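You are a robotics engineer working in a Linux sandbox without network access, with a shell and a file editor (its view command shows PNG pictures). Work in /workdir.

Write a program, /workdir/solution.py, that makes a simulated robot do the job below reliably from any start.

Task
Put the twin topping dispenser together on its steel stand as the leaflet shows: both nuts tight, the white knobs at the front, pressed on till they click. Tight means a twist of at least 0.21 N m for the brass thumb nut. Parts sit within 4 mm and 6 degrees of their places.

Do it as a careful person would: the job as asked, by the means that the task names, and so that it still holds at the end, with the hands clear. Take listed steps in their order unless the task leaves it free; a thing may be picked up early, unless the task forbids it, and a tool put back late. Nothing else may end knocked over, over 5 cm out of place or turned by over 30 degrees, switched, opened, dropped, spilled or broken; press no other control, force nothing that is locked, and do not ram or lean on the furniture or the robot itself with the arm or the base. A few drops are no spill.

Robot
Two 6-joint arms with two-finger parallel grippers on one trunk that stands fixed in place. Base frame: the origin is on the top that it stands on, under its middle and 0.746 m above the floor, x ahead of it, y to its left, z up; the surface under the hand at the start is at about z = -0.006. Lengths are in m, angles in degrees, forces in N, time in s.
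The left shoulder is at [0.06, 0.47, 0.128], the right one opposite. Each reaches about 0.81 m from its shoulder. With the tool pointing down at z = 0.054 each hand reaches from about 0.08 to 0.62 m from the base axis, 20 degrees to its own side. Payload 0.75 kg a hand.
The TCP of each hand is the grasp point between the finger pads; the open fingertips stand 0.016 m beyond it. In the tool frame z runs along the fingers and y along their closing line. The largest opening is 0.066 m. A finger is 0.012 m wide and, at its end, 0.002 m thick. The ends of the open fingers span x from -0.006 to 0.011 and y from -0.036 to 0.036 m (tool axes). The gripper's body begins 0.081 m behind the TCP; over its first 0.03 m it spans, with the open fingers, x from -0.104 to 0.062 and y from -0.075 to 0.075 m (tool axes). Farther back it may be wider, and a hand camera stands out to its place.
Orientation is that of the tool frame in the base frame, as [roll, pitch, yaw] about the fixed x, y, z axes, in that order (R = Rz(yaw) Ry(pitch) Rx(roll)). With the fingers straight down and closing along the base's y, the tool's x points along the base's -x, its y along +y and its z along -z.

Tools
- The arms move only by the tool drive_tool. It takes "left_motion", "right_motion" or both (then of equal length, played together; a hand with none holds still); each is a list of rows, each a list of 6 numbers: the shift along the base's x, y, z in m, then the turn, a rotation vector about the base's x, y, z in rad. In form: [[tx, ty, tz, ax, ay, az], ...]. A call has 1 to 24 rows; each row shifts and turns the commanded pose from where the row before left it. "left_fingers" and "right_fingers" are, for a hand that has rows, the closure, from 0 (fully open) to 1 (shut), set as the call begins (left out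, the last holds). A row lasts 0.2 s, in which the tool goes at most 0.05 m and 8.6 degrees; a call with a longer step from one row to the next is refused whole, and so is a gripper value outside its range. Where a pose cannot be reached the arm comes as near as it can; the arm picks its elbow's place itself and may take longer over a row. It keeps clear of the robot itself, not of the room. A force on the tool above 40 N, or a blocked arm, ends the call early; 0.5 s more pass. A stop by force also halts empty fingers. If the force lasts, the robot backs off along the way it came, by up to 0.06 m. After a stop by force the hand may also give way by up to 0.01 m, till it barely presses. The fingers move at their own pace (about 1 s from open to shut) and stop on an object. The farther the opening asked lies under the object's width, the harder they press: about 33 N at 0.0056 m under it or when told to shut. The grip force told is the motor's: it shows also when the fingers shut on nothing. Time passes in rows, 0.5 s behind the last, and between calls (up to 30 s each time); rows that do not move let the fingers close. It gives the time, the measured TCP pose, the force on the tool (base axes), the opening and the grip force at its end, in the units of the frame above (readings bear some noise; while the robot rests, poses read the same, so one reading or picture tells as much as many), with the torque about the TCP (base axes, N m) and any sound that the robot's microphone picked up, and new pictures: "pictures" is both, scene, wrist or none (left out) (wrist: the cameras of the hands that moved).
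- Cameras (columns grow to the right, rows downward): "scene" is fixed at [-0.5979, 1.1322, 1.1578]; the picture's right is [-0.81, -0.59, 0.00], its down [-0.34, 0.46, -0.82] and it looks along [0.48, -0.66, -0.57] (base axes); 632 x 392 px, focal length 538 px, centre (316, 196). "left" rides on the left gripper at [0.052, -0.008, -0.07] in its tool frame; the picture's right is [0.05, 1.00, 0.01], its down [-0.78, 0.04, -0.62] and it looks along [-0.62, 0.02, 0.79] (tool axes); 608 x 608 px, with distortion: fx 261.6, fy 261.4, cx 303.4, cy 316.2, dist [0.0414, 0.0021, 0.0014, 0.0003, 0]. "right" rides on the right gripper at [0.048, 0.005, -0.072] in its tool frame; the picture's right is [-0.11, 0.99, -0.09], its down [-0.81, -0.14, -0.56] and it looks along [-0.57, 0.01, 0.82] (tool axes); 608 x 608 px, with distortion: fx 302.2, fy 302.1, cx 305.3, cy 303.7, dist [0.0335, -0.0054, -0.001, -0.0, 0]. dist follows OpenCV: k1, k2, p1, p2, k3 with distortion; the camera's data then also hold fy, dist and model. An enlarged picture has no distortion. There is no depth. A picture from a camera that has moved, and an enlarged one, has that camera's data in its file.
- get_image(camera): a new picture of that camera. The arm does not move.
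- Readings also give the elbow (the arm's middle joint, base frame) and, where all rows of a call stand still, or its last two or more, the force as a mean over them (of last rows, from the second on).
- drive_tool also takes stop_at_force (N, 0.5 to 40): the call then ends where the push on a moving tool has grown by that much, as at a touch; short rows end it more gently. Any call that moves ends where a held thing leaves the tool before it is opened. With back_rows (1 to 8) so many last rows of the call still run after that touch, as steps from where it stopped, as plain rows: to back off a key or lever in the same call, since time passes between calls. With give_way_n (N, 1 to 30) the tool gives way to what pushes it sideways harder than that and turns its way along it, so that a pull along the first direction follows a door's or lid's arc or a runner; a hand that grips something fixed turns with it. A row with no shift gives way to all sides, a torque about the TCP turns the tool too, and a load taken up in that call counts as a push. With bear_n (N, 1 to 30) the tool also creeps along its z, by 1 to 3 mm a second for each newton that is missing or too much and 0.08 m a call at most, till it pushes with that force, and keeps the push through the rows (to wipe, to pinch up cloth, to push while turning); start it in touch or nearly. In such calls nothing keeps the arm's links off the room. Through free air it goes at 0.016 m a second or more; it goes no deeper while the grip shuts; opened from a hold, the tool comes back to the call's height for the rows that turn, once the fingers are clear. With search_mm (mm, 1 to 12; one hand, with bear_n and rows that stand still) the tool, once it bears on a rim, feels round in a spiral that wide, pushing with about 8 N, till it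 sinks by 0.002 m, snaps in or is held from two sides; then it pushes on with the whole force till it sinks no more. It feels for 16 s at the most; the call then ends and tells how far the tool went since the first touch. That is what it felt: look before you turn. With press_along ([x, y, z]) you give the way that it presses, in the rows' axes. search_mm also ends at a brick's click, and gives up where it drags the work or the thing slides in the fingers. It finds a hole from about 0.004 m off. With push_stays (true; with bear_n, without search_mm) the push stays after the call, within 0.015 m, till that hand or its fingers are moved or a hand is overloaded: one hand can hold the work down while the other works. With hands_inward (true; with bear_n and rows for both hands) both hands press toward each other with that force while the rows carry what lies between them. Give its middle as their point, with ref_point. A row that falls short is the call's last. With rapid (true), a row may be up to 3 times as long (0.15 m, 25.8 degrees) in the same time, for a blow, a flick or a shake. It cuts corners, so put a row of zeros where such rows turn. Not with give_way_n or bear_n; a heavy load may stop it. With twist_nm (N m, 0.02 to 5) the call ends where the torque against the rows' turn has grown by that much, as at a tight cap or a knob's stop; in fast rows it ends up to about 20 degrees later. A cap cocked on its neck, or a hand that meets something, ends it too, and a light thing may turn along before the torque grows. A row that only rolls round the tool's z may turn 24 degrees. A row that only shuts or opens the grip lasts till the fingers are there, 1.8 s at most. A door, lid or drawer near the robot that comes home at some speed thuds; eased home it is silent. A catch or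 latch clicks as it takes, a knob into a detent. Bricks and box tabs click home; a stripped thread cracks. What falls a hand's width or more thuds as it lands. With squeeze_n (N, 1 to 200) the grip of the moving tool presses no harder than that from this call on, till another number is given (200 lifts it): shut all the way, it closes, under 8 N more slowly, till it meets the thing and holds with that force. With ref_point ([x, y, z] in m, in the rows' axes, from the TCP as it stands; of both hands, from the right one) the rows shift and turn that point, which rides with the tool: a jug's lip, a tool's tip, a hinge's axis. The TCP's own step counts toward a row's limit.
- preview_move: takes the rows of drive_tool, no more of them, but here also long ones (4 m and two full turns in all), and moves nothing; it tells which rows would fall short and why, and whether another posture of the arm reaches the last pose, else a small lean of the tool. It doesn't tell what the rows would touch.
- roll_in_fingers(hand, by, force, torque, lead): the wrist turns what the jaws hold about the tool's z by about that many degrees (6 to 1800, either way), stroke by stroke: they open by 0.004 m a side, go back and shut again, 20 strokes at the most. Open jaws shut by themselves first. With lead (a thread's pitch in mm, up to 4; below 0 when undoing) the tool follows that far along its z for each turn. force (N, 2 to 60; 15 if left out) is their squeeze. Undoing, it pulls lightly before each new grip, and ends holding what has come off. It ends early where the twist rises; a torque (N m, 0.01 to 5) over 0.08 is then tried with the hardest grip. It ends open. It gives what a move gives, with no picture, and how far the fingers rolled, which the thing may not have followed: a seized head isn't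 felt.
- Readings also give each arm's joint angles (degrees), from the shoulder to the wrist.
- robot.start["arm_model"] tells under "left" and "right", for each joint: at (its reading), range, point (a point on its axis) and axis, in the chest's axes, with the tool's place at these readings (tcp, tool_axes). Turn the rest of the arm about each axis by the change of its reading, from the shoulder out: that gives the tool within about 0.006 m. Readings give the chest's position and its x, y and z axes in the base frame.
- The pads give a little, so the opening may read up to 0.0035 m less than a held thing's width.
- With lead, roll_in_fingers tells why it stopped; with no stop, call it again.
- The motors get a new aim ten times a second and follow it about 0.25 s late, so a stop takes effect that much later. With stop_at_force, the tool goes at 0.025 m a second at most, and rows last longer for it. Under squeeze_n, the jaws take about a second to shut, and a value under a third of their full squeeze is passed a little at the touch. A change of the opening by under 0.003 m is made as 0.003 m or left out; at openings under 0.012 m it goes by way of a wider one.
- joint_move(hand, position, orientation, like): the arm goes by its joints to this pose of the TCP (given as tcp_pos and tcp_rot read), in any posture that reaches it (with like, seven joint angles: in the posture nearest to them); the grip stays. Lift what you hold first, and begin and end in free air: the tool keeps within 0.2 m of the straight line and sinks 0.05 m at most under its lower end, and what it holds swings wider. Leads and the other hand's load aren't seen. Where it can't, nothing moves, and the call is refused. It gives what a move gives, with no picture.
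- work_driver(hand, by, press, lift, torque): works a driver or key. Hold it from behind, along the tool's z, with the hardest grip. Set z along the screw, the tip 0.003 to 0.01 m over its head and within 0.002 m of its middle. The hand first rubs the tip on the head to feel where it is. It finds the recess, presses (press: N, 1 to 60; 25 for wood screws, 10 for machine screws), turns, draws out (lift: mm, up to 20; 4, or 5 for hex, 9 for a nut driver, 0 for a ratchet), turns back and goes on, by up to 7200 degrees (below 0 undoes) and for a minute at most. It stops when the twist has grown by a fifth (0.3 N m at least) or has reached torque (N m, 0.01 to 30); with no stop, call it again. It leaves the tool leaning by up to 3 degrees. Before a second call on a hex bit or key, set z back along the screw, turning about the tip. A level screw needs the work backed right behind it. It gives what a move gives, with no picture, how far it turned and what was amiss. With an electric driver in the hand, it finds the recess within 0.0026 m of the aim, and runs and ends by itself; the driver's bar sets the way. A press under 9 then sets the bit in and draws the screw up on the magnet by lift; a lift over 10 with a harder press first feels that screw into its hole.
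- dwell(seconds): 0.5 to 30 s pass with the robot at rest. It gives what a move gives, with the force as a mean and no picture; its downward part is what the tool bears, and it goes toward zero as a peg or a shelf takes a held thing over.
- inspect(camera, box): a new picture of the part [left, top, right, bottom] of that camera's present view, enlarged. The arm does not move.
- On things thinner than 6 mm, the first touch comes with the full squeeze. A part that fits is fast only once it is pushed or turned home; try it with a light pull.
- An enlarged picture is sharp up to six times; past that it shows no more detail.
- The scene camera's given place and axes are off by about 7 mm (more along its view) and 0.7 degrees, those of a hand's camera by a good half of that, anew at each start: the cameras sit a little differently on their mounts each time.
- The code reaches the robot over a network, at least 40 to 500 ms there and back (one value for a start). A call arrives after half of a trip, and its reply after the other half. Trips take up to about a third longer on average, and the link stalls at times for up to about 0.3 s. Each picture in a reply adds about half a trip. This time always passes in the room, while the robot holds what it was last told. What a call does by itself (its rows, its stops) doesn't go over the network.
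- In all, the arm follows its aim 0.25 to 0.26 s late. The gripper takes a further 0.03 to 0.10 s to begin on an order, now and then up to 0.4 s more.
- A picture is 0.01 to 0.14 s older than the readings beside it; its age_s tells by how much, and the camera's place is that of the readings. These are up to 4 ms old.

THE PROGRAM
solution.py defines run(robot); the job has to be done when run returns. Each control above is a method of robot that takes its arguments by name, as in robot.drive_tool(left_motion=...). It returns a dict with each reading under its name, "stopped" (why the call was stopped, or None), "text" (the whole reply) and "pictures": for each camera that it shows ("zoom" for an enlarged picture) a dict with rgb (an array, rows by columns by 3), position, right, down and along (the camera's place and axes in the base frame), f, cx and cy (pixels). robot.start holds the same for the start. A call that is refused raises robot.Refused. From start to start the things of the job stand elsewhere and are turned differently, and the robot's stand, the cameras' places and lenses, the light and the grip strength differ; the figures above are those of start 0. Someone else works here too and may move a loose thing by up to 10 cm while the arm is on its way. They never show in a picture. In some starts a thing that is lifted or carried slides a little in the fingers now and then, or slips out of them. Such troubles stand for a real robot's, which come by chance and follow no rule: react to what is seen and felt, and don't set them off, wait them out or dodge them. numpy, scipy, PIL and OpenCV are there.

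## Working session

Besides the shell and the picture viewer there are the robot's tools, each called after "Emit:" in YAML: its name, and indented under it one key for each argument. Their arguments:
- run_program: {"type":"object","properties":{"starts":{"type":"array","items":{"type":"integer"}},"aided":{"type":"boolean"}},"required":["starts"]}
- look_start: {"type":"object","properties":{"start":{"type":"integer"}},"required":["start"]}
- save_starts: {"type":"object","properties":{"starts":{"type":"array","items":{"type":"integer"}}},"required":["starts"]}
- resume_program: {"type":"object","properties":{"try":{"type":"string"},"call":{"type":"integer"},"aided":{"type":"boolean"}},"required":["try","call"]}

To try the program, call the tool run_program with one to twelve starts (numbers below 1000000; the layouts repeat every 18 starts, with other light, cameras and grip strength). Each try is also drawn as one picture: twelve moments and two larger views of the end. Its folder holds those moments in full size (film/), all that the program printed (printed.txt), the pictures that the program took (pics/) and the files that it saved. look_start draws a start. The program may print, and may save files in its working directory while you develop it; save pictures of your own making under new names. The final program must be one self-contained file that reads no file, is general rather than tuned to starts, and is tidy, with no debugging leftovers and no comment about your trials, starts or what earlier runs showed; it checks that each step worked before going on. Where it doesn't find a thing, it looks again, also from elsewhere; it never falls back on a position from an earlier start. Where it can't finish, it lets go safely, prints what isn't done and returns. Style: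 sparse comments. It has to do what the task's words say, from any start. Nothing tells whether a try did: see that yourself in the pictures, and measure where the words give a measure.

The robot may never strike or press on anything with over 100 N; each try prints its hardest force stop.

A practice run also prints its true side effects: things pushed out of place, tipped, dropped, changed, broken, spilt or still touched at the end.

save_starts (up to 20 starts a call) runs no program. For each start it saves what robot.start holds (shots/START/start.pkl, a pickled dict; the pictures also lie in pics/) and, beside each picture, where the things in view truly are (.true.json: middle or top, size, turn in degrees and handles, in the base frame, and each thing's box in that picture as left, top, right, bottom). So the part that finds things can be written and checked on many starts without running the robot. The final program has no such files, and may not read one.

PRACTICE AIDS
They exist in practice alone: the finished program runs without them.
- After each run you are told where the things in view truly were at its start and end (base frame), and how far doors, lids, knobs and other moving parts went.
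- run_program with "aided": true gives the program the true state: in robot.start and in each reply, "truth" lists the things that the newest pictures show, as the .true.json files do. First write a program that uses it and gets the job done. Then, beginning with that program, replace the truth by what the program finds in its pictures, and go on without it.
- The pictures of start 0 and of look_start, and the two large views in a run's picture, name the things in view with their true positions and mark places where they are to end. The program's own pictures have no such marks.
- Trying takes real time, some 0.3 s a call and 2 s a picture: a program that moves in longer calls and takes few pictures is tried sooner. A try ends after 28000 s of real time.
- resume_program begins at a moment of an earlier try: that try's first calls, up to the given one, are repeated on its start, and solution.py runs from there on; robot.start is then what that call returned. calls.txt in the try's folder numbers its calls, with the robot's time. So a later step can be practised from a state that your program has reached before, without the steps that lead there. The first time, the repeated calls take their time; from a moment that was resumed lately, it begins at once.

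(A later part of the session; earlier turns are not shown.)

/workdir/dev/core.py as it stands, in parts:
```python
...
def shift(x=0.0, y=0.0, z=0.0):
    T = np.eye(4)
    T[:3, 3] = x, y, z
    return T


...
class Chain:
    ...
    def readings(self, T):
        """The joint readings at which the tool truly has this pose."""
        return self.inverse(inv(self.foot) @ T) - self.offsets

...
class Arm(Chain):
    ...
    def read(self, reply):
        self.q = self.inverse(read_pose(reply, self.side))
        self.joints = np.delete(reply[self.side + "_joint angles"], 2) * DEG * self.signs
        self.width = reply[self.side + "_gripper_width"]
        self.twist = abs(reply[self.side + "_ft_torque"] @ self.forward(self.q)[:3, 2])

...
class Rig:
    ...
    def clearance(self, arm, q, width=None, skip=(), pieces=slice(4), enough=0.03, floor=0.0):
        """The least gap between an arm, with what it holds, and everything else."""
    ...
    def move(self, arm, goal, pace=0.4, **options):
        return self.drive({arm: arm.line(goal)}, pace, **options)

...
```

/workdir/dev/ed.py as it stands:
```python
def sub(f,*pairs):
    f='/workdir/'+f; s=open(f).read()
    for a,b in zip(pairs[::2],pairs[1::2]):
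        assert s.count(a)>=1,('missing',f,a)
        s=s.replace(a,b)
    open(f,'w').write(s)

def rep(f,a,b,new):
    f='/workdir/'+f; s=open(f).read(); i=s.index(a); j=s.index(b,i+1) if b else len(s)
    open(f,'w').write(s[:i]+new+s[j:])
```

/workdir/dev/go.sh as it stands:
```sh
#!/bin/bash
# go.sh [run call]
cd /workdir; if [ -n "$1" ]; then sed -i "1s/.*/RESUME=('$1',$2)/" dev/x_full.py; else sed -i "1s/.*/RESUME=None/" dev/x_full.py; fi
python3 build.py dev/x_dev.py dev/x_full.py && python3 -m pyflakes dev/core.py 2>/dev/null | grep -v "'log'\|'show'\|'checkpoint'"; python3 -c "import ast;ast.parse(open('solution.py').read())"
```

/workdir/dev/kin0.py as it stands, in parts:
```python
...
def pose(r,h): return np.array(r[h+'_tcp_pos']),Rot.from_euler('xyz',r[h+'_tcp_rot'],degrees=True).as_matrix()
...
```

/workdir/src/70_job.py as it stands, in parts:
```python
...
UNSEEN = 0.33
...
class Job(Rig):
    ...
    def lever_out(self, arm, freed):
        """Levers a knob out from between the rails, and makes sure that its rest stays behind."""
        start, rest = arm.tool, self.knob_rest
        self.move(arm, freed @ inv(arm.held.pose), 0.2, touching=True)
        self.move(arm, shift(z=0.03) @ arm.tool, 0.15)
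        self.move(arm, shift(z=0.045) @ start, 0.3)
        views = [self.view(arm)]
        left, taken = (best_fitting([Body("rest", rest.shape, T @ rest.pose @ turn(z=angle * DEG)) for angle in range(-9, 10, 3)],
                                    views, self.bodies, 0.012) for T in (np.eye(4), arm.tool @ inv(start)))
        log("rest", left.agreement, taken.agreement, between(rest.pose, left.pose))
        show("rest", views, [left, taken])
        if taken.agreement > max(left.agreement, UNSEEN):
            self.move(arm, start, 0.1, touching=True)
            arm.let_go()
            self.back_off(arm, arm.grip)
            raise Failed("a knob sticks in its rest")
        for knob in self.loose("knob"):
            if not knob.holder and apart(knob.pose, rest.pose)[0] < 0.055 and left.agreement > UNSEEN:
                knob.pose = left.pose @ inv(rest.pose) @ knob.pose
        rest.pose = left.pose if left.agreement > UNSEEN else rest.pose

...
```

```bash
cd /workdir && python3 - <<'E'
exec(open('/workdir/dev/ed.py').read())
sub('src/70_job.py','''        self.move(arm, shift(z=0.045) @ start, 0.3)
''','''        beside = [shift(*across * rest.pose[:2, 1], 0.045) @ start for across in (-0.012, 0.012)]
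        self.move(arm, max(beside, key=lambda tool: self.clearance(arm, arm.readings(tool))), 0.3)
''','''if taken.agreement > max(left.agreement, UNSEEN):''','''if taken.agreement > max(left.agreement + 0.04, UNSEEN):''')
E
sed -n 188,210p src/70_job.py; ls runs | tail -30; grep -h "rest " runs/06[0-9]*/log.txt runs/07*/log.txt | head -20; grep -l " rest " runs/06[0-9]*/log.txt runs/07*/log.txt
```

```text
    def lever_out(self, arm, freed):
        """Levers a knob out from between the rails, and makes sure that its rest stays behind."""
        start, rest = arm.tool, self.knob_rest
        self.move(arm, freed @ inv(arm.held.pose), 0.2, touching=True)
        self.move(arm, shift(z=0.03) @ arm.tool, 0.15)
        beside = [shift(*across * rest.pose[:2, 1], 0.045) @ start for across in (-0.012, 0.012)]
        self.move(arm, max(beside, key=lambda tool: self.clearance(arm, arm.readings(tool))), 0.3)
        views = [self.view(arm)]
        left, taken = (best_fitting([Body("rest", rest.shape, T @ rest.pose @ turn(z=angle * DEG)) for angle in range(-9, 10, 3)],
                                    views, self.bodies, 0.012) for T in (np.eye(4), arm.tool @ inv(start)))
        log("rest", left.agreement, taken.agreement, between(rest.pose, left.pose))
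        show("rest", views, [left, taken])
        if taken.agreement > max(left.agreement + 0.04, UNSEEN):
            self.move(arm, start, 0.1, touching=True)
            arm.let_go()
            self.back_off(arm, arm.grip)
            raise Failed("a knob sticks in its rest")
        for knob in self.loose("knob"):
            if not knob.holder and apart(knob.pose, rest.pose)[0] < 0.055 and left.agreement > UNSEEN:
                knob.pose = left.pose @ inv(rest.pose) @ knob.pose
        rest.pose = left.pose if left.agreement > UNSEEN else rest.pose

    def put_down(self, arm, pose):
064_start12
064_start2
064_start3
065_start0
065_start10
065_start11
065_start12
065_start2
065_start3
066_start0
067_start108
067_start109
067_start110
067_start111
067_start112
067_start113
068_start110
069_start112
069_start114
069_start115
069_start116
069_start117
069_start118
070_start119
070_start120
070_start121
070_start122
070_start123
070_start124
071_start120
712 rest 0.585 0.237 [0.6 -1.0 -0.2 | 0.0 -0.0 0.4]
721 rest 0.531 0.312 [0.9 -0.4 0.3 | 0.0 0.0 -0.8]
1034 rest 0.601 0.317 [0.4 -0.9 -0.2 | 0.0 -0.0 0.0]
54 rest 0.406 0.175 [-0.0 -0.8 -0.0 | 0.0 0.0 4.0]
1024 rest 0.517 0.316 [0.0 0.1 1.5 | -0.0 0.0 -2.8]
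857 rest 0.443 0.245 [-1.4 -2.7 -0.2 | -0.0 -0.0 0.4]
881 rest 0.542 0.313 [0.3 -0.8 0.6 | -0.0 -0.0 -0.1]
844 rest 0.612 0.294 [-0.0 -1.0 0.1 | -0.0 0.0 -0.7]
831 rest 0.572 0.541 [-2.1 -4.1 0.3 | 0.0 -0.0 -0.1]
838 rest 0.554 0.365 [1.2 -3.8 -0.1 | 0.0 0.0 0.5]
838 rest 0.57 0.549 [-1.7 -4.2 0.9 | 0.0 -0.0 -0.1]
runs/060_start13/log.txt
runs/060_start6/log.txt
runs/065_start12/log.txt
runs/067_start112/log.txt
runs/069_start112/log.txt
runs/069_start114/log.txt
runs/070_start120/log.txt
runs/070_start121/log.txt
runs/071_start120/log.txt
```

```bash
cd /workdir && grep -n "beside = \[shift" src/70_job.py && dev/go.sh && tail -8 solution.py
```

```text
193:        beside = [shift(*across * rest.pose[:2, 1], 0.045) @ start for across in (-0.012, 0.012)]
RESUME=None
def run(robot):
    job=begin(robot,RESUME)
    try:
        if not job.bodies: job.survey(); save_survey(); TAP.log=[]
        job.assemble(); job.withdraw(); log('DONE',job.report())
    except Exception: log('ERROR',traceback.format_exc()[-260:])
    checkpoint()
```

Emit:
run_program:
  starts: [125,126,127,128,130,138]

```text
start 125: the program ran to its end; ended at 3089 s after 1279 calls; force stops 0; side effects: none; picture: runs/072_start125/film.png
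truly, at the start (base frame, m): spill dish middle [0.225, -0.396, 0.005], turned -10.0 degrees; dispenser bridge middle [0.264, 0.091, 0.012], turned 90.0 degrees; topping chute middle [0.465, 0.457, 0.021], turned -31.0 degrees; paddle wheel middle [0.41, 0.396, 0.014], turned -92.0 degrees; topping hopper middle [0.669, 0.18, 0.053], turned -146.0 degrees; hopper lid middle [0.459, 0.272, 0.009], turned 119.0 degrees; topping chute middle [0.102, -0.246, 0.021], turned -95.0 degrees; paddle wheel middle [0.45, -0.143, 0.014], turned -111.0 degrees; topping hopper middle [0.473, -0.25, 0.053], turned 13.0 degrees; hopper lid middle [0.525, 0.026, 0.009], turned 24.0 degrees; brass thumb nut middle [0.347, 0.286, 0.003], turned -63.0 degrees; paddle knob middle [0.234, 0.396, 0.016], turned -118.0 degrees; brass thumb nut middle [0.174, -0.093, 0.003], turned -97.0 degrees; paddle knob middle [0.203, 0.334, 0.016], turned 64.0 degrees; dispenser stand middle [0.392, 0.068, 0.053], turned -91.0 degrees; bridge rest middle [0.264, 0.075, 0.002], turned -94.0 degrees
truly, at the end (base frame, m): spill dish middle [0.39, 0.049, 0.017], turned -91.0 degrees; dispenser bridge middle [0.389, 0.052, 0.096], turned 89.0 degrees; topping hopper middle [0.39, 0.098, 0.176], turned -91.0 degrees; hopper lid middle [0.39, 0.098, 0.24], turned 89.0 degrees; topping chute middle [0.388, 0.005, 0.103], turned 88.0 degrees; topping hopper middle [0.388, 0.005, 0.176], turned -92.0 degrees; hopper lid middle [0.389, 0.005, 0.24], turned -92.0 degrees; brass thumb nut middle [0.392, 0.166, 0.108], turned 36.0 degrees; paddle knob middle [0.349, 0.099, 0.126], turned -91.0 degrees; brass thumb nut middle [0.388, -0.065, 0.108], turned -77.0 degrees; paddle knob middle [0.346, 0.008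, 0.126], turned -94.0 degrees; knob rest middle [0.218, 0.365, 0.0], turned -116.0 degrees; wooden n letter middle [0.294, -0.778, 0.037], turned -89.0 degrees; wooden r letter middle [0.381, -0.777, 0.037], turned 91.0 degrees; leaflet middle [0.687, -0.294, 0.136], turned -88.0 degrees; wooden g letter middle [0.468, -0.775, 0.037], turned -89.0 degrees
114 FAILED a dish does not sit right
656 FAILED a chute has been moved
1279 DONE The dispenser is put together.

start 126: the program ran to its end; ended at 2331 s after 1127 calls; force stops 0; side effects: none; picture: runs/072_start126/film.png
truly, at the start (base frame, m): spill dish middle [0.198, -0.482, 0.005], turned -87.0 degrees; dispenser bridge middle [0.199, -0.047, 0.009], turned 95.0 degrees; topping chute middle [0.219, 0.401, 0.023], turned -151.0 degrees; paddle wheel middle [0.247, 0.307, 0.016], turned -50.0 degrees; topping hopper middle [0.464, 0.274, 0.061], turned -59.0 degrees; hopper lid middle [0.421, 0.395, 0.009], turned 61.0 degrees; topping chute middle [0.2, -0.253, 0.023], turned 165.0 degrees; paddle wheel middle [0.437, -0.245, 0.016], turned -74.0 degrees; topping hopper middle [0.549, 0.019, 0.061], turned -171.0 degrees; hopper lid middle [0.424, -0.492, 0.009], turned -27.0 degrees; brass thumb nut middle [0.196, 0.167, 0.002], turned -92.0 degrees; paddle knob middle [0.133, 0.293, 0.018], turned -130.0 degrees; brass thumb nut middle [0.342, -0.26, 0.002], turned -88.0 degrees; paddle knob middle [0.092, 0.229, 0.017], turned 55.0 degrees; dispenser stand middle [0.359, -0.047, 0.061], turned -85.0 degrees; bridge rest middle [0.197, -0.054, -0.001], turned -86.0 degrees
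truly, at the end (base frame, m): spill dish middle [0.359, -0.046, 0.019], turned 95.0 degrees; dispenser bridge middle [0.358, -0.047, 0.111], turned 95.0 degrees; topping chute middle [0.354, 0.007, 0.119], turned -85.0 degrees; topping hopper middle [0.354, 0.007, 0.204], turned -85.0 degrees; hopper lid middle [0.354, 0.008, 0.278], turned -85.0 degrees; topping chute middle [0.363, -0.1, 0.119], turned -85.0 degrees; topping hopper middle [0.364, -0.1, 0.204], turned 95.0 degrees; hopper lid middle [0.363, -0.099, 0.278], turned -85.0 degrees; brass thumb nut middle [0.348, 0.087, 0.124], turned -86.0 degrees; paddle knob middle [0.316, -0.103, 0.146], turned -85.0 degrees; brass thumb nut middle [0.37, -0.181, 0.124], turned -9.0 degrees; paddle knob middle [0.307, 0.004, 0.146], turned -85.0 degrees; knob rest middle [0.114, 0.259, -0.001], turned -119.0 degrees; leaflet middle [0.663, -0.335, 0.134], turned -84.0 degrees
670 FAILED the left arm does not get where it should
750 FAILED a hopper has been moved
798 FAILED a hopper has been moved
1127 DONE The dispenser is put together.

start 127: the program ran to its end; ended at 3045 s after 1399 calls; force stops 0; side effects: none; picture: runs/072_start127/film.png
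truly, at the start (base frame, m): spill dish middle [0.148, -0.291, 0.0], turned -80.0 degrees; dispenser bridge middle [0.261, 0.046, 0.006], turned 99.0 degrees; topping chute middle [0.033, 0.266, 0.017], turned -104.0 degrees; paddle wheel middle [0.356, 0.422, 0.01], turned -71.0 degrees; topping hopper middle [0.559, 0.331, 0.053], turned -73.0 degrees; hopper lid middle [0.544, 0.131, 0.004], turned 153.0 degrees; topping chute middle [0.491, -0.177, 0.017], turned 124.0 degrees; paddle wheel middle [0.327, -0.232, 0.01], turned -55.0 degrees; topping hopper middle [0.522, -0.327, 0.053], turned 134.0 degrees; hopper lid middle [0.502, -0.041, 0.004], turned 15.0 degrees; brass thumb nut middle [0.293, 0.282, -0.002], turned -86.0 degrees; paddle knob middle [0.238, 0.445, 0.012], turned -88.0 degrees; brass thumb nut middle [0.144, 0.001, -0.002], turned -12.0 degrees; paddle knob middle [0.244, 0.372, 0.012], turned 92.0 degrees; dispenser stand middle [0.374, 0.061, 0.053], turned -85.0 degrees; bridge rest middle [0.249, 0.049, -0.004], turned -85.0 degrees
truly, at the end (base frame, m): spill dish middle [0.375, 0.062, 0.013], turned 95.0 degrees; dispenser bridge middle [0.373, 0.062, 0.1], turned 95.0 degrees; topping chute middle [0.369, 0.112, 0.107], turned -85.0 degrees; topping hopper middle [0.369, 0.112, 0.187], turned -85.0 degrees; hopper lid middle [0.597, 0.062, 0.004], turned 153.0 degrees; topping chute middle [0.378, 0.011, 0.107], turned -84.0 degrees; topping hopper middle [0.378, 0.011, 0.187], turned 96.0 degrees; hopper lid middle [0.378, 0.01, 0.256], turned -84.0 degrees; brass thumb nut middle [0.362, 0.186, 0.112], turned -167.0 degrees; paddle knob middle [0.334, 0.006, 0.132], turned -84.0 degrees; brass thumb nut middle [0.386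, -0.065, 0.112], turned -70.0 degrees; paddle knob middle [0.324, 0.108, 0.132], turned -85.0 degrees; knob rest middle [0.241, 0.408, -0.005], turned -85.0 degrees; bridge rest middle [0.249, 0.049, -0.004], turned -85.0 degrees; dispenser stand middle [0.374, 0.061, 0.053], turned -85.0 degrees
982 FAILED a lid has been moved
1119 FAILED a lid is nowhere to be seen
1259 FAILED a lid is nowhere to be seen
1399 FAILED a lid is nowhere to be seen
1399 ERROR tion.py", line 2335, in run
    job.assemble(); job.withdraw(); log('DONE',job.report())
    ~~~~~~~~~~~~^^
  File "solution.py", line 2221, in assemble
    raise Failed(trouble or f"too many tries with a {due}")
<run_path>.Failed: a lid is nowhere to be seen

start 128: the program ran to its end; ended at 2116 s after 1018 calls; force stops 0; side effects: none; picture: runs/072_start128/film.png
truly, at the start (base frame, m): spill dish middle [0.23, -0.296, 0.002], turned -73.0 degrees; dispenser bridge middle [0.167, 0.036, 0.008], turned 89.0 degrees; topping chute middle [0.299, 0.213, 0.019], turned -56.0 degrees; paddle wheel middle [0.187, 0.313, 0.013], turned -101.0 degrees; topping hopper middle [0.436, 0.23, 0.055], turned 166.0 degrees; hopper lid middle [0.297, 0.455, 0.006], turned -61.0 degrees; topping chute middle [0.05, -0.272, 0.019], turned -132.0 degrees; paddle wheel middle [0.424, -0.25, 0.013], turned -85.0 degrees; topping hopper middle [0.46, 0.013, 0.055], turned 102.0 degrees; hopper lid middle [0.435, -0.451, 0.006], turned -174.0 degrees; brass thumb nut middle [0.077, 0.121, 0.0], turned -111.0 degrees; paddle knob middle [0.03, 0.309, 0.014], turned 104.0 degrees; brass thumb nut middle [0.272, -0.21, 0.0], turned -78.0 degrees; paddle knob middle [0.047, 0.242, 0.014], turned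 -68.0 degrees; leaflet middle [0.615, -0.273, 0.115], turned -81.0 degrees
truly, at the end (base frame, m): spill dish middle [0.294, 0.01, 0.015], turned -84.0 degrees; dispenser bridge middle [0.293, 0.009, 0.101], turned 97.0 degrees; topping chute middle [0.288, 0.059, 0.108], turned -83.0 degrees; topping hopper middle [0.288, 0.059, 0.187], turned -84.0 degrees; hopper lid middle [0.289, 0.058, 0.255], turned 97.0 degrees; topping chute middle [0.299, -0.04, 0.108], turned -84.0 degrees; topping hopper middle [0.299, -0.04, 0.187], turned 96.0 degrees; hopper lid middle [0.299, -0.041, 0.255], turned 96.0 degrees; brass thumb nut middle [0.28, 0.132, 0.113], turned 168.0 degrees; paddle knob middle [0.245, 0.054, 0.133], turned -83.0 degrees; brass thumb nut middle [0.309, -0.115, 0.113], turned -91.0 degrees; paddle knob middle [0.256, -0.045, 0.133], turned -85.0 degrees; leaflet middle [0.615, -0.273, 0.115], turned -81.0 degrees; knob rest middle [0.039, 0.276, -0.003], turned -76.0 degrees
1018 DONE The dispenser is put together.

start 130: the program ran to its end; ended at 2470 s after 1244 calls; force stops 1, the hardest at 40 N; side effects: none; picture: runs/072_start130/film.png
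truly, at the start (base frame, m): spill dish middle [0.11, -0.31, 0.007], turned -41.0 degrees; dispenser bridge middle [0.267, 0.078, 0.014], turned 94.0 degrees; topping chute middle [0.496, 0.39, 0.024], turned -133.0 degrees; paddle wheel middle [0.41, 0.451, 0.017], turned -93.0 degrees; topping hopper middle [0.515, 0.515, 0.06], turned 93.0 degrees; hopper lid middle [0.291, 0.543, 0.011], turned 9.0 degrees; topping chute middle [0.291, -0.347, 0.024], turned 23.0 degrees; paddle wheel middle [0.338, -0.254, 0.017], turned -87.0 degrees; topping hopper middle [0.491, -0.214, 0.06], turned -44.0 degrees; hopper lid middle [0.476, -0.351, 0.011], turned -67.0 degrees; brass thumb nut middle [0.267, 0.306, 0.005], turned -77.0 degrees; paddle knob middle [0.191, 0.313, 0.019], turned -33.0 degrees; brass thumb nut middle [0.246, -0.107, 0.005], turned 99.0 degrees; paddle knob middle [0.152, 0.254, 0.019], turned -33.0 degrees; dispenser stand middle [0.385, 0.073, 0.06], turned -90.0 degrees; bridge rest middle [0.267, 0.078, 0.003], turned -86.0 degrees
truly, at the end (base frame, m): spill dish middle [0.384, 0.072, 0.02], turned -90.0 degrees; dispenser bridge middle [0.385, 0.074, 0.107], turned 91.0 degrees; topping chute middle [0.384, 0.125, 0.114], turned 90.0 degrees; topping hopper middle [0.384, 0.124, 0.195], turned 90.0 degrees; hopper lid middle [0.385, 0.124, 0.264], turned 90.0 degrees; topping chute middle [0.385, 0.023, 0.114], turned -88.0 degrees; topping hopper middle [0.385, 0.023, 0.195], turned -88.0 degrees; hopper lid middle [0.385, 0.023, 0.264], turned -88.0 degrees; brass thumb nut middle [0.385, 0.199, 0.119], turned -85.0 degrees; paddle knob middle [0.338, 0.126, 0.14], turned -90.0 degrees; brass thumb nut middle [0.386, -0.053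, 0.119], turned 89.0 degrees; paddle knob middle [0.341, 0.021, 0.14], turned -88.0 degrees; knob rest middle [0.171, 0.28, 0.001], turned -122.0 degrees; wooden n letter middle [0.288, -0.777, 0.035], turned -90.0 degrees; wooden r letter middle [0.37, -0.776, 0.035], turned 90.0 degrees; leaflet middle [0.674, -0.283, 0.127], turned -89.0 degrees
51 FAILED a dish slipped out of the fingers
945 FAILED the right arm has no free way
1244 DONE The dispenser is put together.

start 138: the program ran to its end; ended at 2044 s after 1054 calls; force stops 0; side effects: none; picture: runs/072_start138/film.png
truly, at the start (base frame, m): spill dish middle [0.254, -0.467, 0.008], turned -11.0 degrees; dispenser bridge middle [0.229, 0.038, 0.014], turned -91.0 degrees; topping chute middle [0.521, 0.173, 0.024], turned -36.0 degrees; paddle wheel middle [0.487, 0.305, 0.018], turned -65.0 degrees; topping hopper middle [0.409, 0.455, 0.058], turned 23.0 degrees; hopper lid middle [0.591, 0.297, 0.012], turned -19.0 degrees; topping chute middle [0.405, 0.172, 0.024], turned -87.0 degrees; paddle wheel middle [0.438, -0.388, 0.018], turned -97.0 degrees; topping hopper middle [0.408, -0.242, 0.058], turned -3.0 degrees; hopper lid middle [0.228, -0.279, 0.012], turned 128.0 degrees; brass thumb nut middle [0.336, 0.273, 0.006], turned 115.0 degrees; paddle knob middle [0.266, 0.394, 0.02], turned 60.0 degrees; brass thumb nut middle [0.334, -0.249, 0.006], turned -82.0 degrees; paddle knob middle [0.228, 0.327, 0.02], turned -32.0 degrees; leaflet middle [0.642, -0.242, 0.128], turned -96.0 degrees; knob rest middle [0.247, 0.36, 0.003], turned -120.0 degrees
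truly, at the end (base frame, m): spill dish middle [0.378, -0.028, 0.021], turned 85.0 degrees; dispenser bridge middle [0.376, -0.028, 0.101], turned -95.0 degrees; topping chute middle [0.381, 0.019, 0.108], turned -95.0 degrees; topping hopper middle [0.381, 0.019, 0.182], turned 85.0 degrees; hopper lid middle [0.381, 0.019, 0.247], turned -95.0 degrees; topping chute middle [0.372, -0.075, 0.108], turned -96.0 degrees; topping hopper middle [0.372, -0.075, 0.182], turned -96.0 degrees; hopper lid middle [0.372, -0.074, 0.247], turned 84.0 degrees; brass thumb nut middle [0.387, 0.09, 0.112], turned 171.0 degrees; paddle knob middle [0.339, 0.023, 0.131], turned -95.0 degrees; brass thumb nut middle [0.365, -0.144, 0.112], turned -125.0 degrees; paddle knob middle [0.329, -0.071, 0.131], turned -96.0 degrees; knob rest middle [0.247, 0.36, 0.003], turned -120.0 degrees; leaflet middle [0.642, -0.242, 0.128], turned -96.0 degrees
1054 DONE The dispenser is put together.
```

```bash
cd /workdir; awk '$1>=975' runs/072_start127/log.txt | cut -c1-260 | head -70
```

```text
976 seated [-0.5 -1.0 -0.4 | 0.4 0.1 0.2] 0.764
976 checkpoint 2516 s cpu 135 MB 483
976 == lid 1 left 0 lean 20 0.0372 [-44.0, 11.0, 70.0, -15.0, 82.0, 36.0]
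982 look [7.3 2.3 0.1 | 0.0 -0.0 2.9] 0.0627
982 FAILED a lid has been moved
982 checkpoint 2528 s cpu 136 MB 483
996 stand [0.1 -0.0 1.0 | 0.0 0.1 -0.4] 0.555 0.434
996 checkpoint 2554 s cpu 140 MB 483
1008 refit [0.17, 0.16, 0.2, 0.21, 0.22, 0.2, 0.18, 0.15, 0.13, 0.14, 0.2, 0.18, 0.19, 0.17, 0.16, 0.18, 0.14, 0.13, 0.12, 0.15, 0.18, 0.22, 0.17, 0.15]
1008 refit [0.15, 0.16, 0.15, 0.13, 0.13, 0.14, 0.15, 0.16, 0.13, 0.16, 0.12, 0.13, 0.13, 0.13, 0.14, 0.12, 0.11, 0.12, 0.12, 0.1, 0.12, 0.13, 0.15, 0.13]
1008 refit [0.16, 0.15, 0.15, 0.13, 0.14, 0.1, 0.13, 0.15, 0.12, 0.13, 0.12, 0.14, 0.12, 0.11, 0.1, 0.12, 0.19, 0.11, 0.13, 0.1, 0.12, 0.1, 0.08, 0.09]
1008 refit [0.15, 0.11, 0.12, 0.11, 0.11, 0.1, 0.1, 0.11, 0.09, 0.11, 0.08, 0.11, 0.1, 0.09, 0.09, 0.12, 0.16, 0.11, 0.06, 0.09, 0.12, 0.1, 0.08, 0.12]
1008 rated lid [(0.19, '[543.9 -123.1 3.9]', 1.0), (0.15, '[546.2 -84.9 4.3]', 1.0), (0.15, '[431.2 -106.9 4.3]', 1.0), (0.14, '[468.4 -122.7 4.3]', 1.0)]
1008 search 4 []
1022 refit [0.17, 0.18, 0.19, 0.24, 0.23, 0.17, 0.16, 0.21, 0.14, 0.17, 0.16, 0.19, 0.11, 0.14, 0.22, 0.17, 0.13, 0.1, 0.14, 0.07, 0.13, 0.11, 0.21, 0.15]
1022 refit [0.17, 0.2, 0.2, 0.21, 0.24, 0.17, 0.19, 0.22, 0.14, 0.17, 0.16, 0.17, 0.11, 0.14, 0.22, 0.17, 0.13, 0.12, 0.14, 0.06, 0.12, 0.11, 0.21, 0.13]
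1022 refit [0.06, 0.05, 0.06, 0.06, 0.14, 0.1, 0.08, 0.07, 0.04, 0.04, 0.04, 0.06, 0.1, 0.06, 0.06, 0.05, 0.04, 0.06, 0.06, 0.06, 0.06, 0.05, 0.04, 0.06]
1022 refit [0.04, 0.04, 0.05, 0.07, 0.14, 0.08, 0.05, 0.02, 0.05, 0.03, 0.04, 0.06, 0.1, 0.07, 0.05, 0.02, 0.04, 0.02, 0.04, 0.08, 0.1, 0.02, 0.04, 0.03]
1022 rated lid [(0.19, '[283.8 -6.7 4.4]', 1.0), (0.15, '[283.5 -6.8 4.3]', 1.0), (0.14, '[368.5 235.7 4.3]', 1.0), (0.13, '[378.9 256.9 4.3]', 1.0)]
1022 search 4 []
1040 refit [0.28, 0.29, 0.3, 0.32, 0.28, 0.28, 0.29, 0.29, 0.26, 0.28, 0.27, 0.27, 0.27, 0.25, 0.24, 0.25, 0.17, 0.22, 0.26, 0.26, 0.15, 0.16, 0.24, 0.18]
1040 refit [0.29, 0.31, 0.28, 0.32, 0.28, 0.27, 0.28, 0.29, 0.29, 0.28, 0.28, 0.27, 0.25, 0.24, 0.24, 0.24, 0.17, 0.25, 0.29, 0.27, 0.15, 0.14, 0.23, 0.19]
1040 refit [0.21, 0.2, 0.18, 0.17, 0.19, 0.19, 0.2, 0.17, 0.18, 0.11, 0.14, 0.11, 0.15, 0.15, 0.15, 0.16, 0.14, 0.1, 0.16, 0.16, 0.14, 0.12, 0.12, 0.17]
1040 refit [0.12, 0.12, 0.09, 0.15, 0.15, 0.15, 0.14, 0.14, 0.1, 0.08, 0.09, 0.11, 0.11, 0.11, 0.12, 0.11, 0.14, 0.08, 0.08, 0.1, 0.12, 0.08, 0.08, 0.1]
1040 rated lid [(0.29, '[185.2 416.1 4.3]', 1.0), (0.28, '[186.2 410.6 5.3]', 1.0), (0.24, '[-0.6 79.9 4.3]', 1.0), (0.15, '[362.1 233.6 4.5]', 1.0)]
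1040 search 4 []
1055 refit [0.34, 0.25, 0.3, 0.27, 0.24, 0.26, 0.21, 0.24, 0.21, 0.2, 0.2, 0.22, 0.21, 0.21, 0.3, 0.22, 0.2, 0.18, 0.24, 0.19, 0.14, 0.14, 0.22, 0.21]
1055 refit [0.25, 0.23, 0.27, 0.21, 0.28, 0.3, 0.31, 0.37, 0.22, 0.16, 0.15, 0.21, 0.26, 0.23, 0.27, 0.21, 0.18, 0.13, 0.26, 0.18, 0.24, 0.2, 0.19, 0.2]
1055 refit [0.15, 0.0, 0.0, 0.25, 0.26, 0.34, 0.43, 0.26, 0.17, 0.0, 0.0, 0.14, 0.24, 0.28, 0.49, 0.3, 0.13, 0.05, 0.0, 0.17, 0.13, 0.16, 0.43, 0.33]
1055 refit [0.4, 0.27, 0.22, 0.19, 0.23, 0.23, 0.25, 0.27, 0.34, 0.3, 0.21, 0.22, 0.25, 0.21, 0.23, 0.23, 0.31, 0.27, 0.35, 0.27, 0.25, 0.2, 0.22, 0.29]
1055 rated lid [(0.38, '[534.4 -116.5 4.3]', 1.0), (0.34, '[491.7 -41.1 4.3]', 1.0), (0.49, '[521.1 11.1 6.2]', 0.94), (0.31, '[524.8 -46.1 4.3]', 1.0)]
1067 refit [0.29, 0.28, 0.31, 0.25, 0.26, 0.26, 0.28, 0.25, 0.22, 0.22, 0.23, 0.2, 0.2, 0.24, 0.26, 0.2, 0.23, 0.2, 0.22, 0.19, 0.2, 0.23, 0.26, 0.23]
1067 refit [0.27, 0.27, 0.25, 0.23, 0.22, 0.23, 0.27, 0.27, 0.22, 0.22, 0.22, 0.22, 0.22, 0.21, 0.29, 0.26, 0.25, 0.22, 0.24, 0.18, 0.19, 0.19, 0.21, 0.23]
1067 refit [0.16, 0.14, 0.14, 0.15, 0.13, 0.16, 0.16, 0.15, 0.13, 0.11, 0.16, 0.14, 0.14, 0.15, 0.17, 0.16, 0.19, 0.1, 0.15, 0.14, 0.15, 0.14, 0.17, 0.15]
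1067 refit [0.06, 0.06, 0.06, 0.06, 0.06, 0.05, 0.05, 0.04, 0.04, 0.06, 0.08, 0.05, 0.06, 0.05, 0.04, 0.03, 0.04, 0.07, 0.06, 0.03, 0.03, 0.05, 0.04, 0.03]
1067 rated lid [(0.28, '[-58.6 -61.5 4.3]', 1.0), (0.24, '[-35.7 -51.6 4.3]', 1.0), (0.15, '[20.2 45.2 4.3]', 1.0), (0.12, '[447.0 171.0 4.4]', 1.0)]
1067 search 7 []
1085 refit [0.33, 0.28, 0.38, 0.37, 0.32, 0.36, 0.37, 0.37, 0.25, 0.29, 0.34, 0.35, 0.32, 0.35, 0.37, 0.34, 0.18, 0.21, 0.24, 0.33, 0.3, 0.33, 0.32, 0.29]
1085 refit [0.26, 0.21, 0.2, 0.26, 0.26, 0.3, 0.31, 0.32, 0.22, 0.19, 0.16, 0.16, 0.15, 0.25, 0.31, 0.33, 0.16, 0.18, 0.09, 0.09, 0.13, 0.19, 0.24, 0.22]
1085 refit [0.26, 0.24, 0.2, 0.26, 0.25, 0.3, 0.32, 0.31, 0.22, 0.19, 0.16, 0.14, 0.15, 0.25, 0.31, 0.33, 0.16, 0.18, 0.1, 0.09, 0.11, 0.2, 0.24, 0.16]
1085 refit [0.28, 0.27, 0.35, 0.35, 0.31, 0.32, 0.34, 0.33, 0.23, 0.27, 0.29, 0.35, 0.36, 0.32, 0.33, 0.3, 0.23, 0.22, 0.23, 0.34, 0.34, 0.2, 0.24, 0.24]
1085 rated lid [(0.34, '[275.3 89.1 4.1]', 1.0), (0.3, '[181.6 576.9 4.3]', 1.0), (0.3, '[181.5 576.9 4.3]', 1.0), (0.27, '[274.1 101.5 4.2]', 1.0)]
1085 search 4 []
1103 refit [0.21, 0.23, 0.22, 0.2, 0.21, 0.19, 0.2, 0.21, 0.19, 0.18, 0.21, 0.18, 0.17, 0.19, 0.19, 0.21, 0.15, 0.17, 0.24, 0.19, 0.16, 0.19, 0.18, 0.16]
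1103 refit [0.15, 0.18, 0.17, 0.18, 0.16, 0.15, 0.16, 0.16, 0.14, 0.17, 0.21, 0.2, 0.13, 0.14, 0.12, 0.14, 0.14, 0.19, 0.22, 0.25, 0.14, 0.14, 0.14, 0.12]
1103 refit [0.16, 0.18, 0.27, 0.19, 0.19, 0.21, 0.23, 0.15, 0.13, 0.13, 0.26, 0.2, 0.2, 0.17, 0.19, 0.15, 0.1, 0.1, 0.25, 0.2, 0.17, 0.21, 0.17, 0.13]
1103 refit [0.17, 0.12, 0.12, 0.16, 0.13, 0.11, 0.1, 0.11, 0.15, 0.13, 0.09, 0.1, 0.1, 0.13, 0.1, 0.1, 0.16, 0.11, 0.09, 0.09, 0.18, 0.09, 0.09, 0.1]
1103 rated lid [(0.2, '[601.6 -366.3 4.4]', 1.0), (0.16, '[586.1 -206.2 4.4]', 1.0), (0.16, '[141.5 -470.0 4.2]', 1.0), (0.15, '[417.1 -512.2 4.1]', 1.0)]
1103 search 4 []
1119 refit [0.3, 0.29, 0.37, 0.35, 0.35, 0.32, 0.3, 0.29, 0.24, 0.27, 0.28, 0.3, 0.33, 0.31, 0.32, 0.28, 0.27, 0.22, 0.27, 0.24, 0.27, 0.28, 0.29, 0.22]
1119 refit [0.17, 0.14, 0.15, 0.14, 0.14, 0.16, 0.16, 0.17, 0.11, 0.11, 0.1, 0.12, 0.14, 0.14, 0.1, 0.13, 0.1, 0.09, 0.11, 0.14, 0.14, 0.11, 0.09, 0.11]
1119 refit [0.16, 0.12, 0.11, 0.12, 0.11, 0.12, 0.12, 0.15, 0.13, 0.12, 0.11, 0.09, 0.09, 0.1, 0.08, 0.09, 0.11, 0.08, 0.08, 0.11, 0.09, 0.09, 0.09, 0.08]
1119 refit [0.15, 0.15, 0.15, 0.14, 0.14, 0.13, 0.13, 0.16, 0.17, 0.14, 0.1, 0.13, 0.15, 0.12, 0.07, 0.13, 0.14, 0.12, 0.07, 0.09, 0.14, 0.08, 0.06, 0.13]
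1119 rated lid [(0.32, '[270.8 -3.8 5.5]', 1.0), (0.15, '[259.9 -62.0 3.7]', 1.0), (0.14, '[369.9 -108.3 4.7]', 1.0), (0.13, '[32.2 -331.1 4.9]', 1.0)]
1119 search 4 []
1119 FAILED a lid is nowhere to be seen
1119 checkpoint 2843 s cpu 207 MB 483
1134 stand [1.5 0.2 0.3 | 0.1 0.0 0.8] 0.449 0.519
1134 checkpoint 2876 s cpu 210 MB 483
1146 refit [0.16, 0.14, 0.14, 0.13, 0.14, 0.11, 0.12, 0.13, 0.16, 0.13, 0.11, 0.12, 0.13, 0.11, 0.13, 0.14, 0.2, 0.11, 0.09, 0.1, 0.11, 0.1, 0.08, 0.12]
1146 refit [0.16, 0.19, 0.19, 0.17, 0.15, 0.14, 0.17, 0.18, 0.13, 0.2, 0.18, 0.14, 0.16, 0.16, 0.19, 0.16, 0.13, 0.17, 0.19, 0.13, 0.16, 0.16, 0.19, 0.13]
1146 refit [0.15, 0.15, 0.15, 0.16, 0.16, 0.16, 0.15, 0.14, 0.13, 0.16, 0.16, 0.14, 0.14, 0.15, 0.15, 0.13, 0.13, 0.17, 0.15, 0.13, 0.15, 0.16, 0.12, 0.15]
1146 refit [0.14, 0.1, 0.1, 0.1, 0.13, 0.11, 0.12, 0.12, 0.09, 0.09, 0.08, 0.09, 0.11, 0.1, 0.11, 0.09, 0.16, 0.07, 0.06, 0.12, 0.13, 0.1, 0.08, 0.11]
1146 rated lid [(0.18, '[446.3 -103.0 4.3]', 1.0), (0.17, '[561.0 -89.2 4.2]', 1.0), (0.16, '[554.4 -93.7 4.5]', 1.0), (0.12, '[462.3 -123.2 4.4]', 1.0)]
1146 search 4 []
1160 refit [0.13, 0.13, 0.18, 0.18, 0.21, 0.2, 0.12, 0.13, 0.06, 0.16, 0.16, 0.17, 0.16, 0.15, 0.08, 0.03, 0.05, 0.16, 0.13, 0.11, 0.21, 0.12, 0.04, 0.05]
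1160 refit [0.16, 0.1, 0.15, 0.13, 0.18, 0.19, 0.11, 0.13, 0.03, 0.07, 0.09, 0.1, 0.13, 0.11, 0.09, 0.05, 0.02, 0.06, 0.09, 0.12, 0.13, 0.1, 0.09, 0.04]
1160 refit [0.16, 0.17, 0.17, 0.24, 0.23, 0.15, 0.16, 0.14, 0.13, 0.15, 0.23, 0.17, 0.11, 0.13, 0.28, 0.13, 0.11, 0.1, 0.26, 0.21, 0.09, 0.13, 0.17, 0.13]
1160 refit [0.04, 0.04, 0.07, 0.07, 0.13, 0.08, 0.07, 0.04, 0.04, 0.03, 0.06, 0.07, 0.12, 0.06, 0.05, 0.05, 0.05, 0.03, 0.03, 0.07, 0.05, 0.03, 0.04, 0.05]
1160 rated lid [(0.19, '[287.8 235.5 4.3]', 1.0), (0.18, '[270.0 233.3 4.3]', 1.0), (0.18, '[229.0 -4.7 4.3]', 1.0), (0.16, '[361.5 234.7 4.3]', 1.0)]
```

```bash
cd /workdir && awk '$1>=36 && $1<=175' runs/072_start125/log.txt | grep -v trim | cut -c1-220 | head -80
```

```text
37 agreeing 5083
37 0.924 -0.00408 [('stand', 0.6), ('bridge', 0.55), ('leaflet', 0.61), ('dish', 0.51), ('wheel', 0.58), ('wheel', 0.58), ('nut', 0.64), ('nut', 0.64), ('knob', 0.62), ('knob', 0.56), ('lid', 0.6), ('lid', 0.57), ('chute
37 checkpoint 171 s cpu 48 MB 482
37 == room lid lid left [140.0 0.0 -4.1]
42 look [0.1 -1.3 -0.2 | 0.0 0.0 0.2] 0.571
53 width 0.0118 0.0111 [0.3 -0.6 1.5 | 0.0 0.0 0.0]
55 held [-0.2 0.2 -0.1 | 0.3 -0.0 0.2] 0.67
59 held [-0.0 -0.1 0.3 | -0.5 0.6 0.1] 0.667
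63 == dish 0 right 0 lean 20 0.0518 [56.0, 53.0, 45.0, 10.0, 64.0, -36.0]
70 look [0.5 0.2 0.2 | -0.0 -0.0 0.0] 0.687
73 width 0.0506 0.0518 [0.2 0.2 -0.7 | 0.1 0.3 0.2]
75 held [-0.2 -1.5 1.5 | -2.1 -5.8 1.8] 0.37
89 refit [0.41, 0.42, 0.36, 0.34, 0.22, 0.29, 0.23, 0.26, 0.68, 0.68, 0.68]
89 measure [2.3 -2.2 -4.0 | -11.5 -2.0 -2.4] [0.4 -0.3 0.0 | -0.0 0.0 -0.0] [0.71, 0.67, 0.62, 0.62, 0.63, 0.73, 0.71, 0.68, 0.63, 0.69]
89 at [2.2 -0.1 16.1 | -11.1 -2.2 -2.2] 0.00661 32.2
100 refit [0.71, 0.71, 0.71]
100 measure [-0.5 -0.7 -0.3 | 0.6 1.8 0.5] [-0.1 -0.3 0.0 | 0.0 0.0 0.1] [0.55, 0.66, 0.66, 0.66, 0.63, 0.64]
100 at [1.0 -0.8 0.5 | 0.1 0.6 0.1] 0.03 0.874
104 refit [0.56, 0.56, 0.57, 0.56]
104 seated [-0.5 -11.4 -0.9 | 0.1 -8.2 -0.8] 0.569
106 stand [-3.8 -15.3 1.4 | 0.0 0.0 -1.1] 0.535 0.199
114 refit [0.47, 0.47, 0.48, 0.48]
114 seated [-0.2 4.8 -2.6 | 0.1 -3.8 -0.0] 0.484
114 FAILED a dish does not sit right
114 checkpoint 390 s cpu 71 MB 482
131 stand [0.2 -1.3 -0.1 | -0.0 0.0 0.4] 0.458 0.373
131 == dish 0 left 0 lean 0 0.0518 [-53.0, 41.0, 66.0, 1.0, 72.0, 41.0]
134 look [0.2 -1.7 1.5 | 0.0 0.0 0.4] 0.522
138 width 0.0554 0.0518 [-2.6 -0.7 -2.0 | 0.7 0.4 -0.4]
140 held [-2.9 -4.3 -1.7 | -0.4 0.6 0.2] 0.698
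153 refit [0.67, 0.53, 0.67]
153 measure [0.5 -0.9 0.3 | 0.1 -0.6 -0.0] [0.4 -1.6 -0.0 | 0.0 0.0 0.6] [0.61, 0.6, 0.64, 0.58, 0.69, 0.67, 0.61, 0.68, 0.66, 0.67]
153 at [-1.7 1.3 14.1 | 0.1 -0.5 -0.6] 13.7 14.4
164 refit [0.68, 0.55, 0.68]
164 measure [0.5 -0.2 -0.3 | 0.0 0.0 0.1] [0.1 -0.0 0.0 | 0.0 0.0 0.1] [0.63, 0.58, 0.6, 0.74, 0.72, 0.72]
164 at [0.3 -1.2 -0.7 | 0.0 0.5 0.1] -0.873 -0.437
168 refit [0.7, 0.6, 0.66]
168 seated [0.5 -1.1 -0.4 | 0.3 0.9 0.1] 0.683
168 checkpoint 512 s cpu 82 MB 482
168 == bridge 0 left 0 lean 10 0.0518 [-50.0, 31.0, 68.0, -6.0, 71.0, 45.0]
173 look [-0.1 -0.2 0.2 | -0.0 0.0 0.0] 0.631
```

```bash
cd /workdir && ls runs/072_start127 | grep search; python3 - <<'E'
import cv2,numpy as np
a=cv2.imread('runs/072_start127/v1008_search.jpg'); b=cv2.imread('runs/072_start127/v1022_search.jpg')
im=np.vstack([a,b]); cv2.imwrite('/tmp/m.png',cv2.resize(im,None,fx=.75,fy=.75,interpolation=cv2.INTER_AREA))
E
cat dev/offline.py
```

```text
v1008_search.jpg
v1008_search.pkl
v1022_search.jpg
v1022_search.pkl
v1040_search.jpg
v1040_search.pkl
v1067_search.jpg
v1067_search.pkl
v1085_search.jpg
v1085_search.pkl
v1103_search.jpg
v1103_search.pkl
v1119_search.jpg
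v1119_search.pkl
v1146_search.jpg
v1146_search.pkl
v1160_search.jpg
v1160_search.pkl
v1178_search.jpg
v1178_search.pkl
v1207_search.jpg
v1207_search.pkl
v1225_search.jpg
v1225_search.pkl
v1243_search.jpg
v1243_search.pkl
v1259_search.jpg
v1259_search.pkl
v1286_search.jpg
v1286_search.pkl
v1300_search.jpg
v1300_search.pkl
v1318_search.jpg
v1318_search.pkl
v1347_search.jpg
v1347_search.pkl
v1365_search.jpg
v1365_search.pkl
v1383_search.jpg
v1383_search.pkl
v1399_search.jpg
v1399_search.pkl
import sys; sys.path.insert(0,'/workdir/dev')
from data import *; import core
exec(open('/workdir/dev/x_dev.py').read(),core.__dict__); from core import *
def job_of(d):
    rig,V=load(d); st=pickle.load(open(f'/workdir/runs/{d}/log.pkl','rb'))[0]; core.TAP=NS(n=0); j=core.JOB=Job(NS(start=st)); j.table=rig.table
    for a,b in zip(j.arms,rig.arms): a.set_errors(b.errors); a.q=a.posture(*PARKED)
    j.scale,F=pickle.load(open(f'/workdir/runs/{d}/found.pkl','rb')); j.bodies=[Body(k,shape_of(k,j.scale),p) for k,p in F]; j.stand=j.built['stand',0]=j.bodies[0]
    return j
def shot(d,n):
    d='/workdir/runs/'+d; s,raw,ids=pickle.load(open(glob.glob(f'{d}/v{n:03d}*.pkl')[0],'rb')); core.TAP=NS(n=0); j=core.JOB=Job(NS(start=pickle.load(open(d+'/start.pkl','rb')))); restore(j,s); A={a.side:a for a in j.arms}
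    return j,[View(p,A[h],j.arms,r) for p,h,r in raw],[j.bodies[i] for i in ids]
def overlay(job,v,bodies,k=2,crop=(0,1,0,1),gamma=.55):
    im=(255*(v.rgb[...,::-1]/255.)**gamma).astype(np.uint8); im=cv2.resize(im,None,fx=k,fy=k,interpolation=cv2.INTER_CUBIC)
    for j,b in enumerate(bodies):
        for p in Outline(v,b,job.bodies,gap=5).pixels: cv2.circle(im,tuple((((p+.5)*k-.5)*16).astype(int)),12,(0,255,255) if j else (255,0,255),-1,cv2.LINE_AA,4)
    h=im.shape[0]; return im[::-1,::-1][int(h*crop[0]):int(h*crop[1]),int(h*crop[2]):int(h*crop[3])]
def at(d,n):
    d='/workdir/runs/'+d; core.TAP=NS(n=0); j=core.JOB=Job(NS(start=pickle.load(open(d+'/start.pkl','rb')))); restore(j,pickle.load(open(f'{d}/c{n}.pkl','rb'))); return j
def why(j,b,pose=None):
    pose=b.placed if pose is None else pose
    for a in j.arms:
        for g in grips_of(b.kind,j.scale):
            T=pose@g.pose; s=[float(a.strain(x)) for x in (T,shift(z=.05)@T,pose@g.backed(.03))]
            if s[0]<np.inf:
                q=a.readings(T); R=robot_bodies(a,q,g.opening(.012))
                G=sorted((round(gap_between(r,(o.shape,o.placed),.02)*1e3),i,o.kind) for i,r in enumerate(R[:4]) for o in j.bodies if o is not b)
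                print(a.side,round(np.arccos(-T[2,2])/DEG),round(g.width*1e3),np.round(s,1),(q/DEG).round(),[x for x in G if x[0]<20][:3],a.kept_out(q,g.opening(.012)))
```

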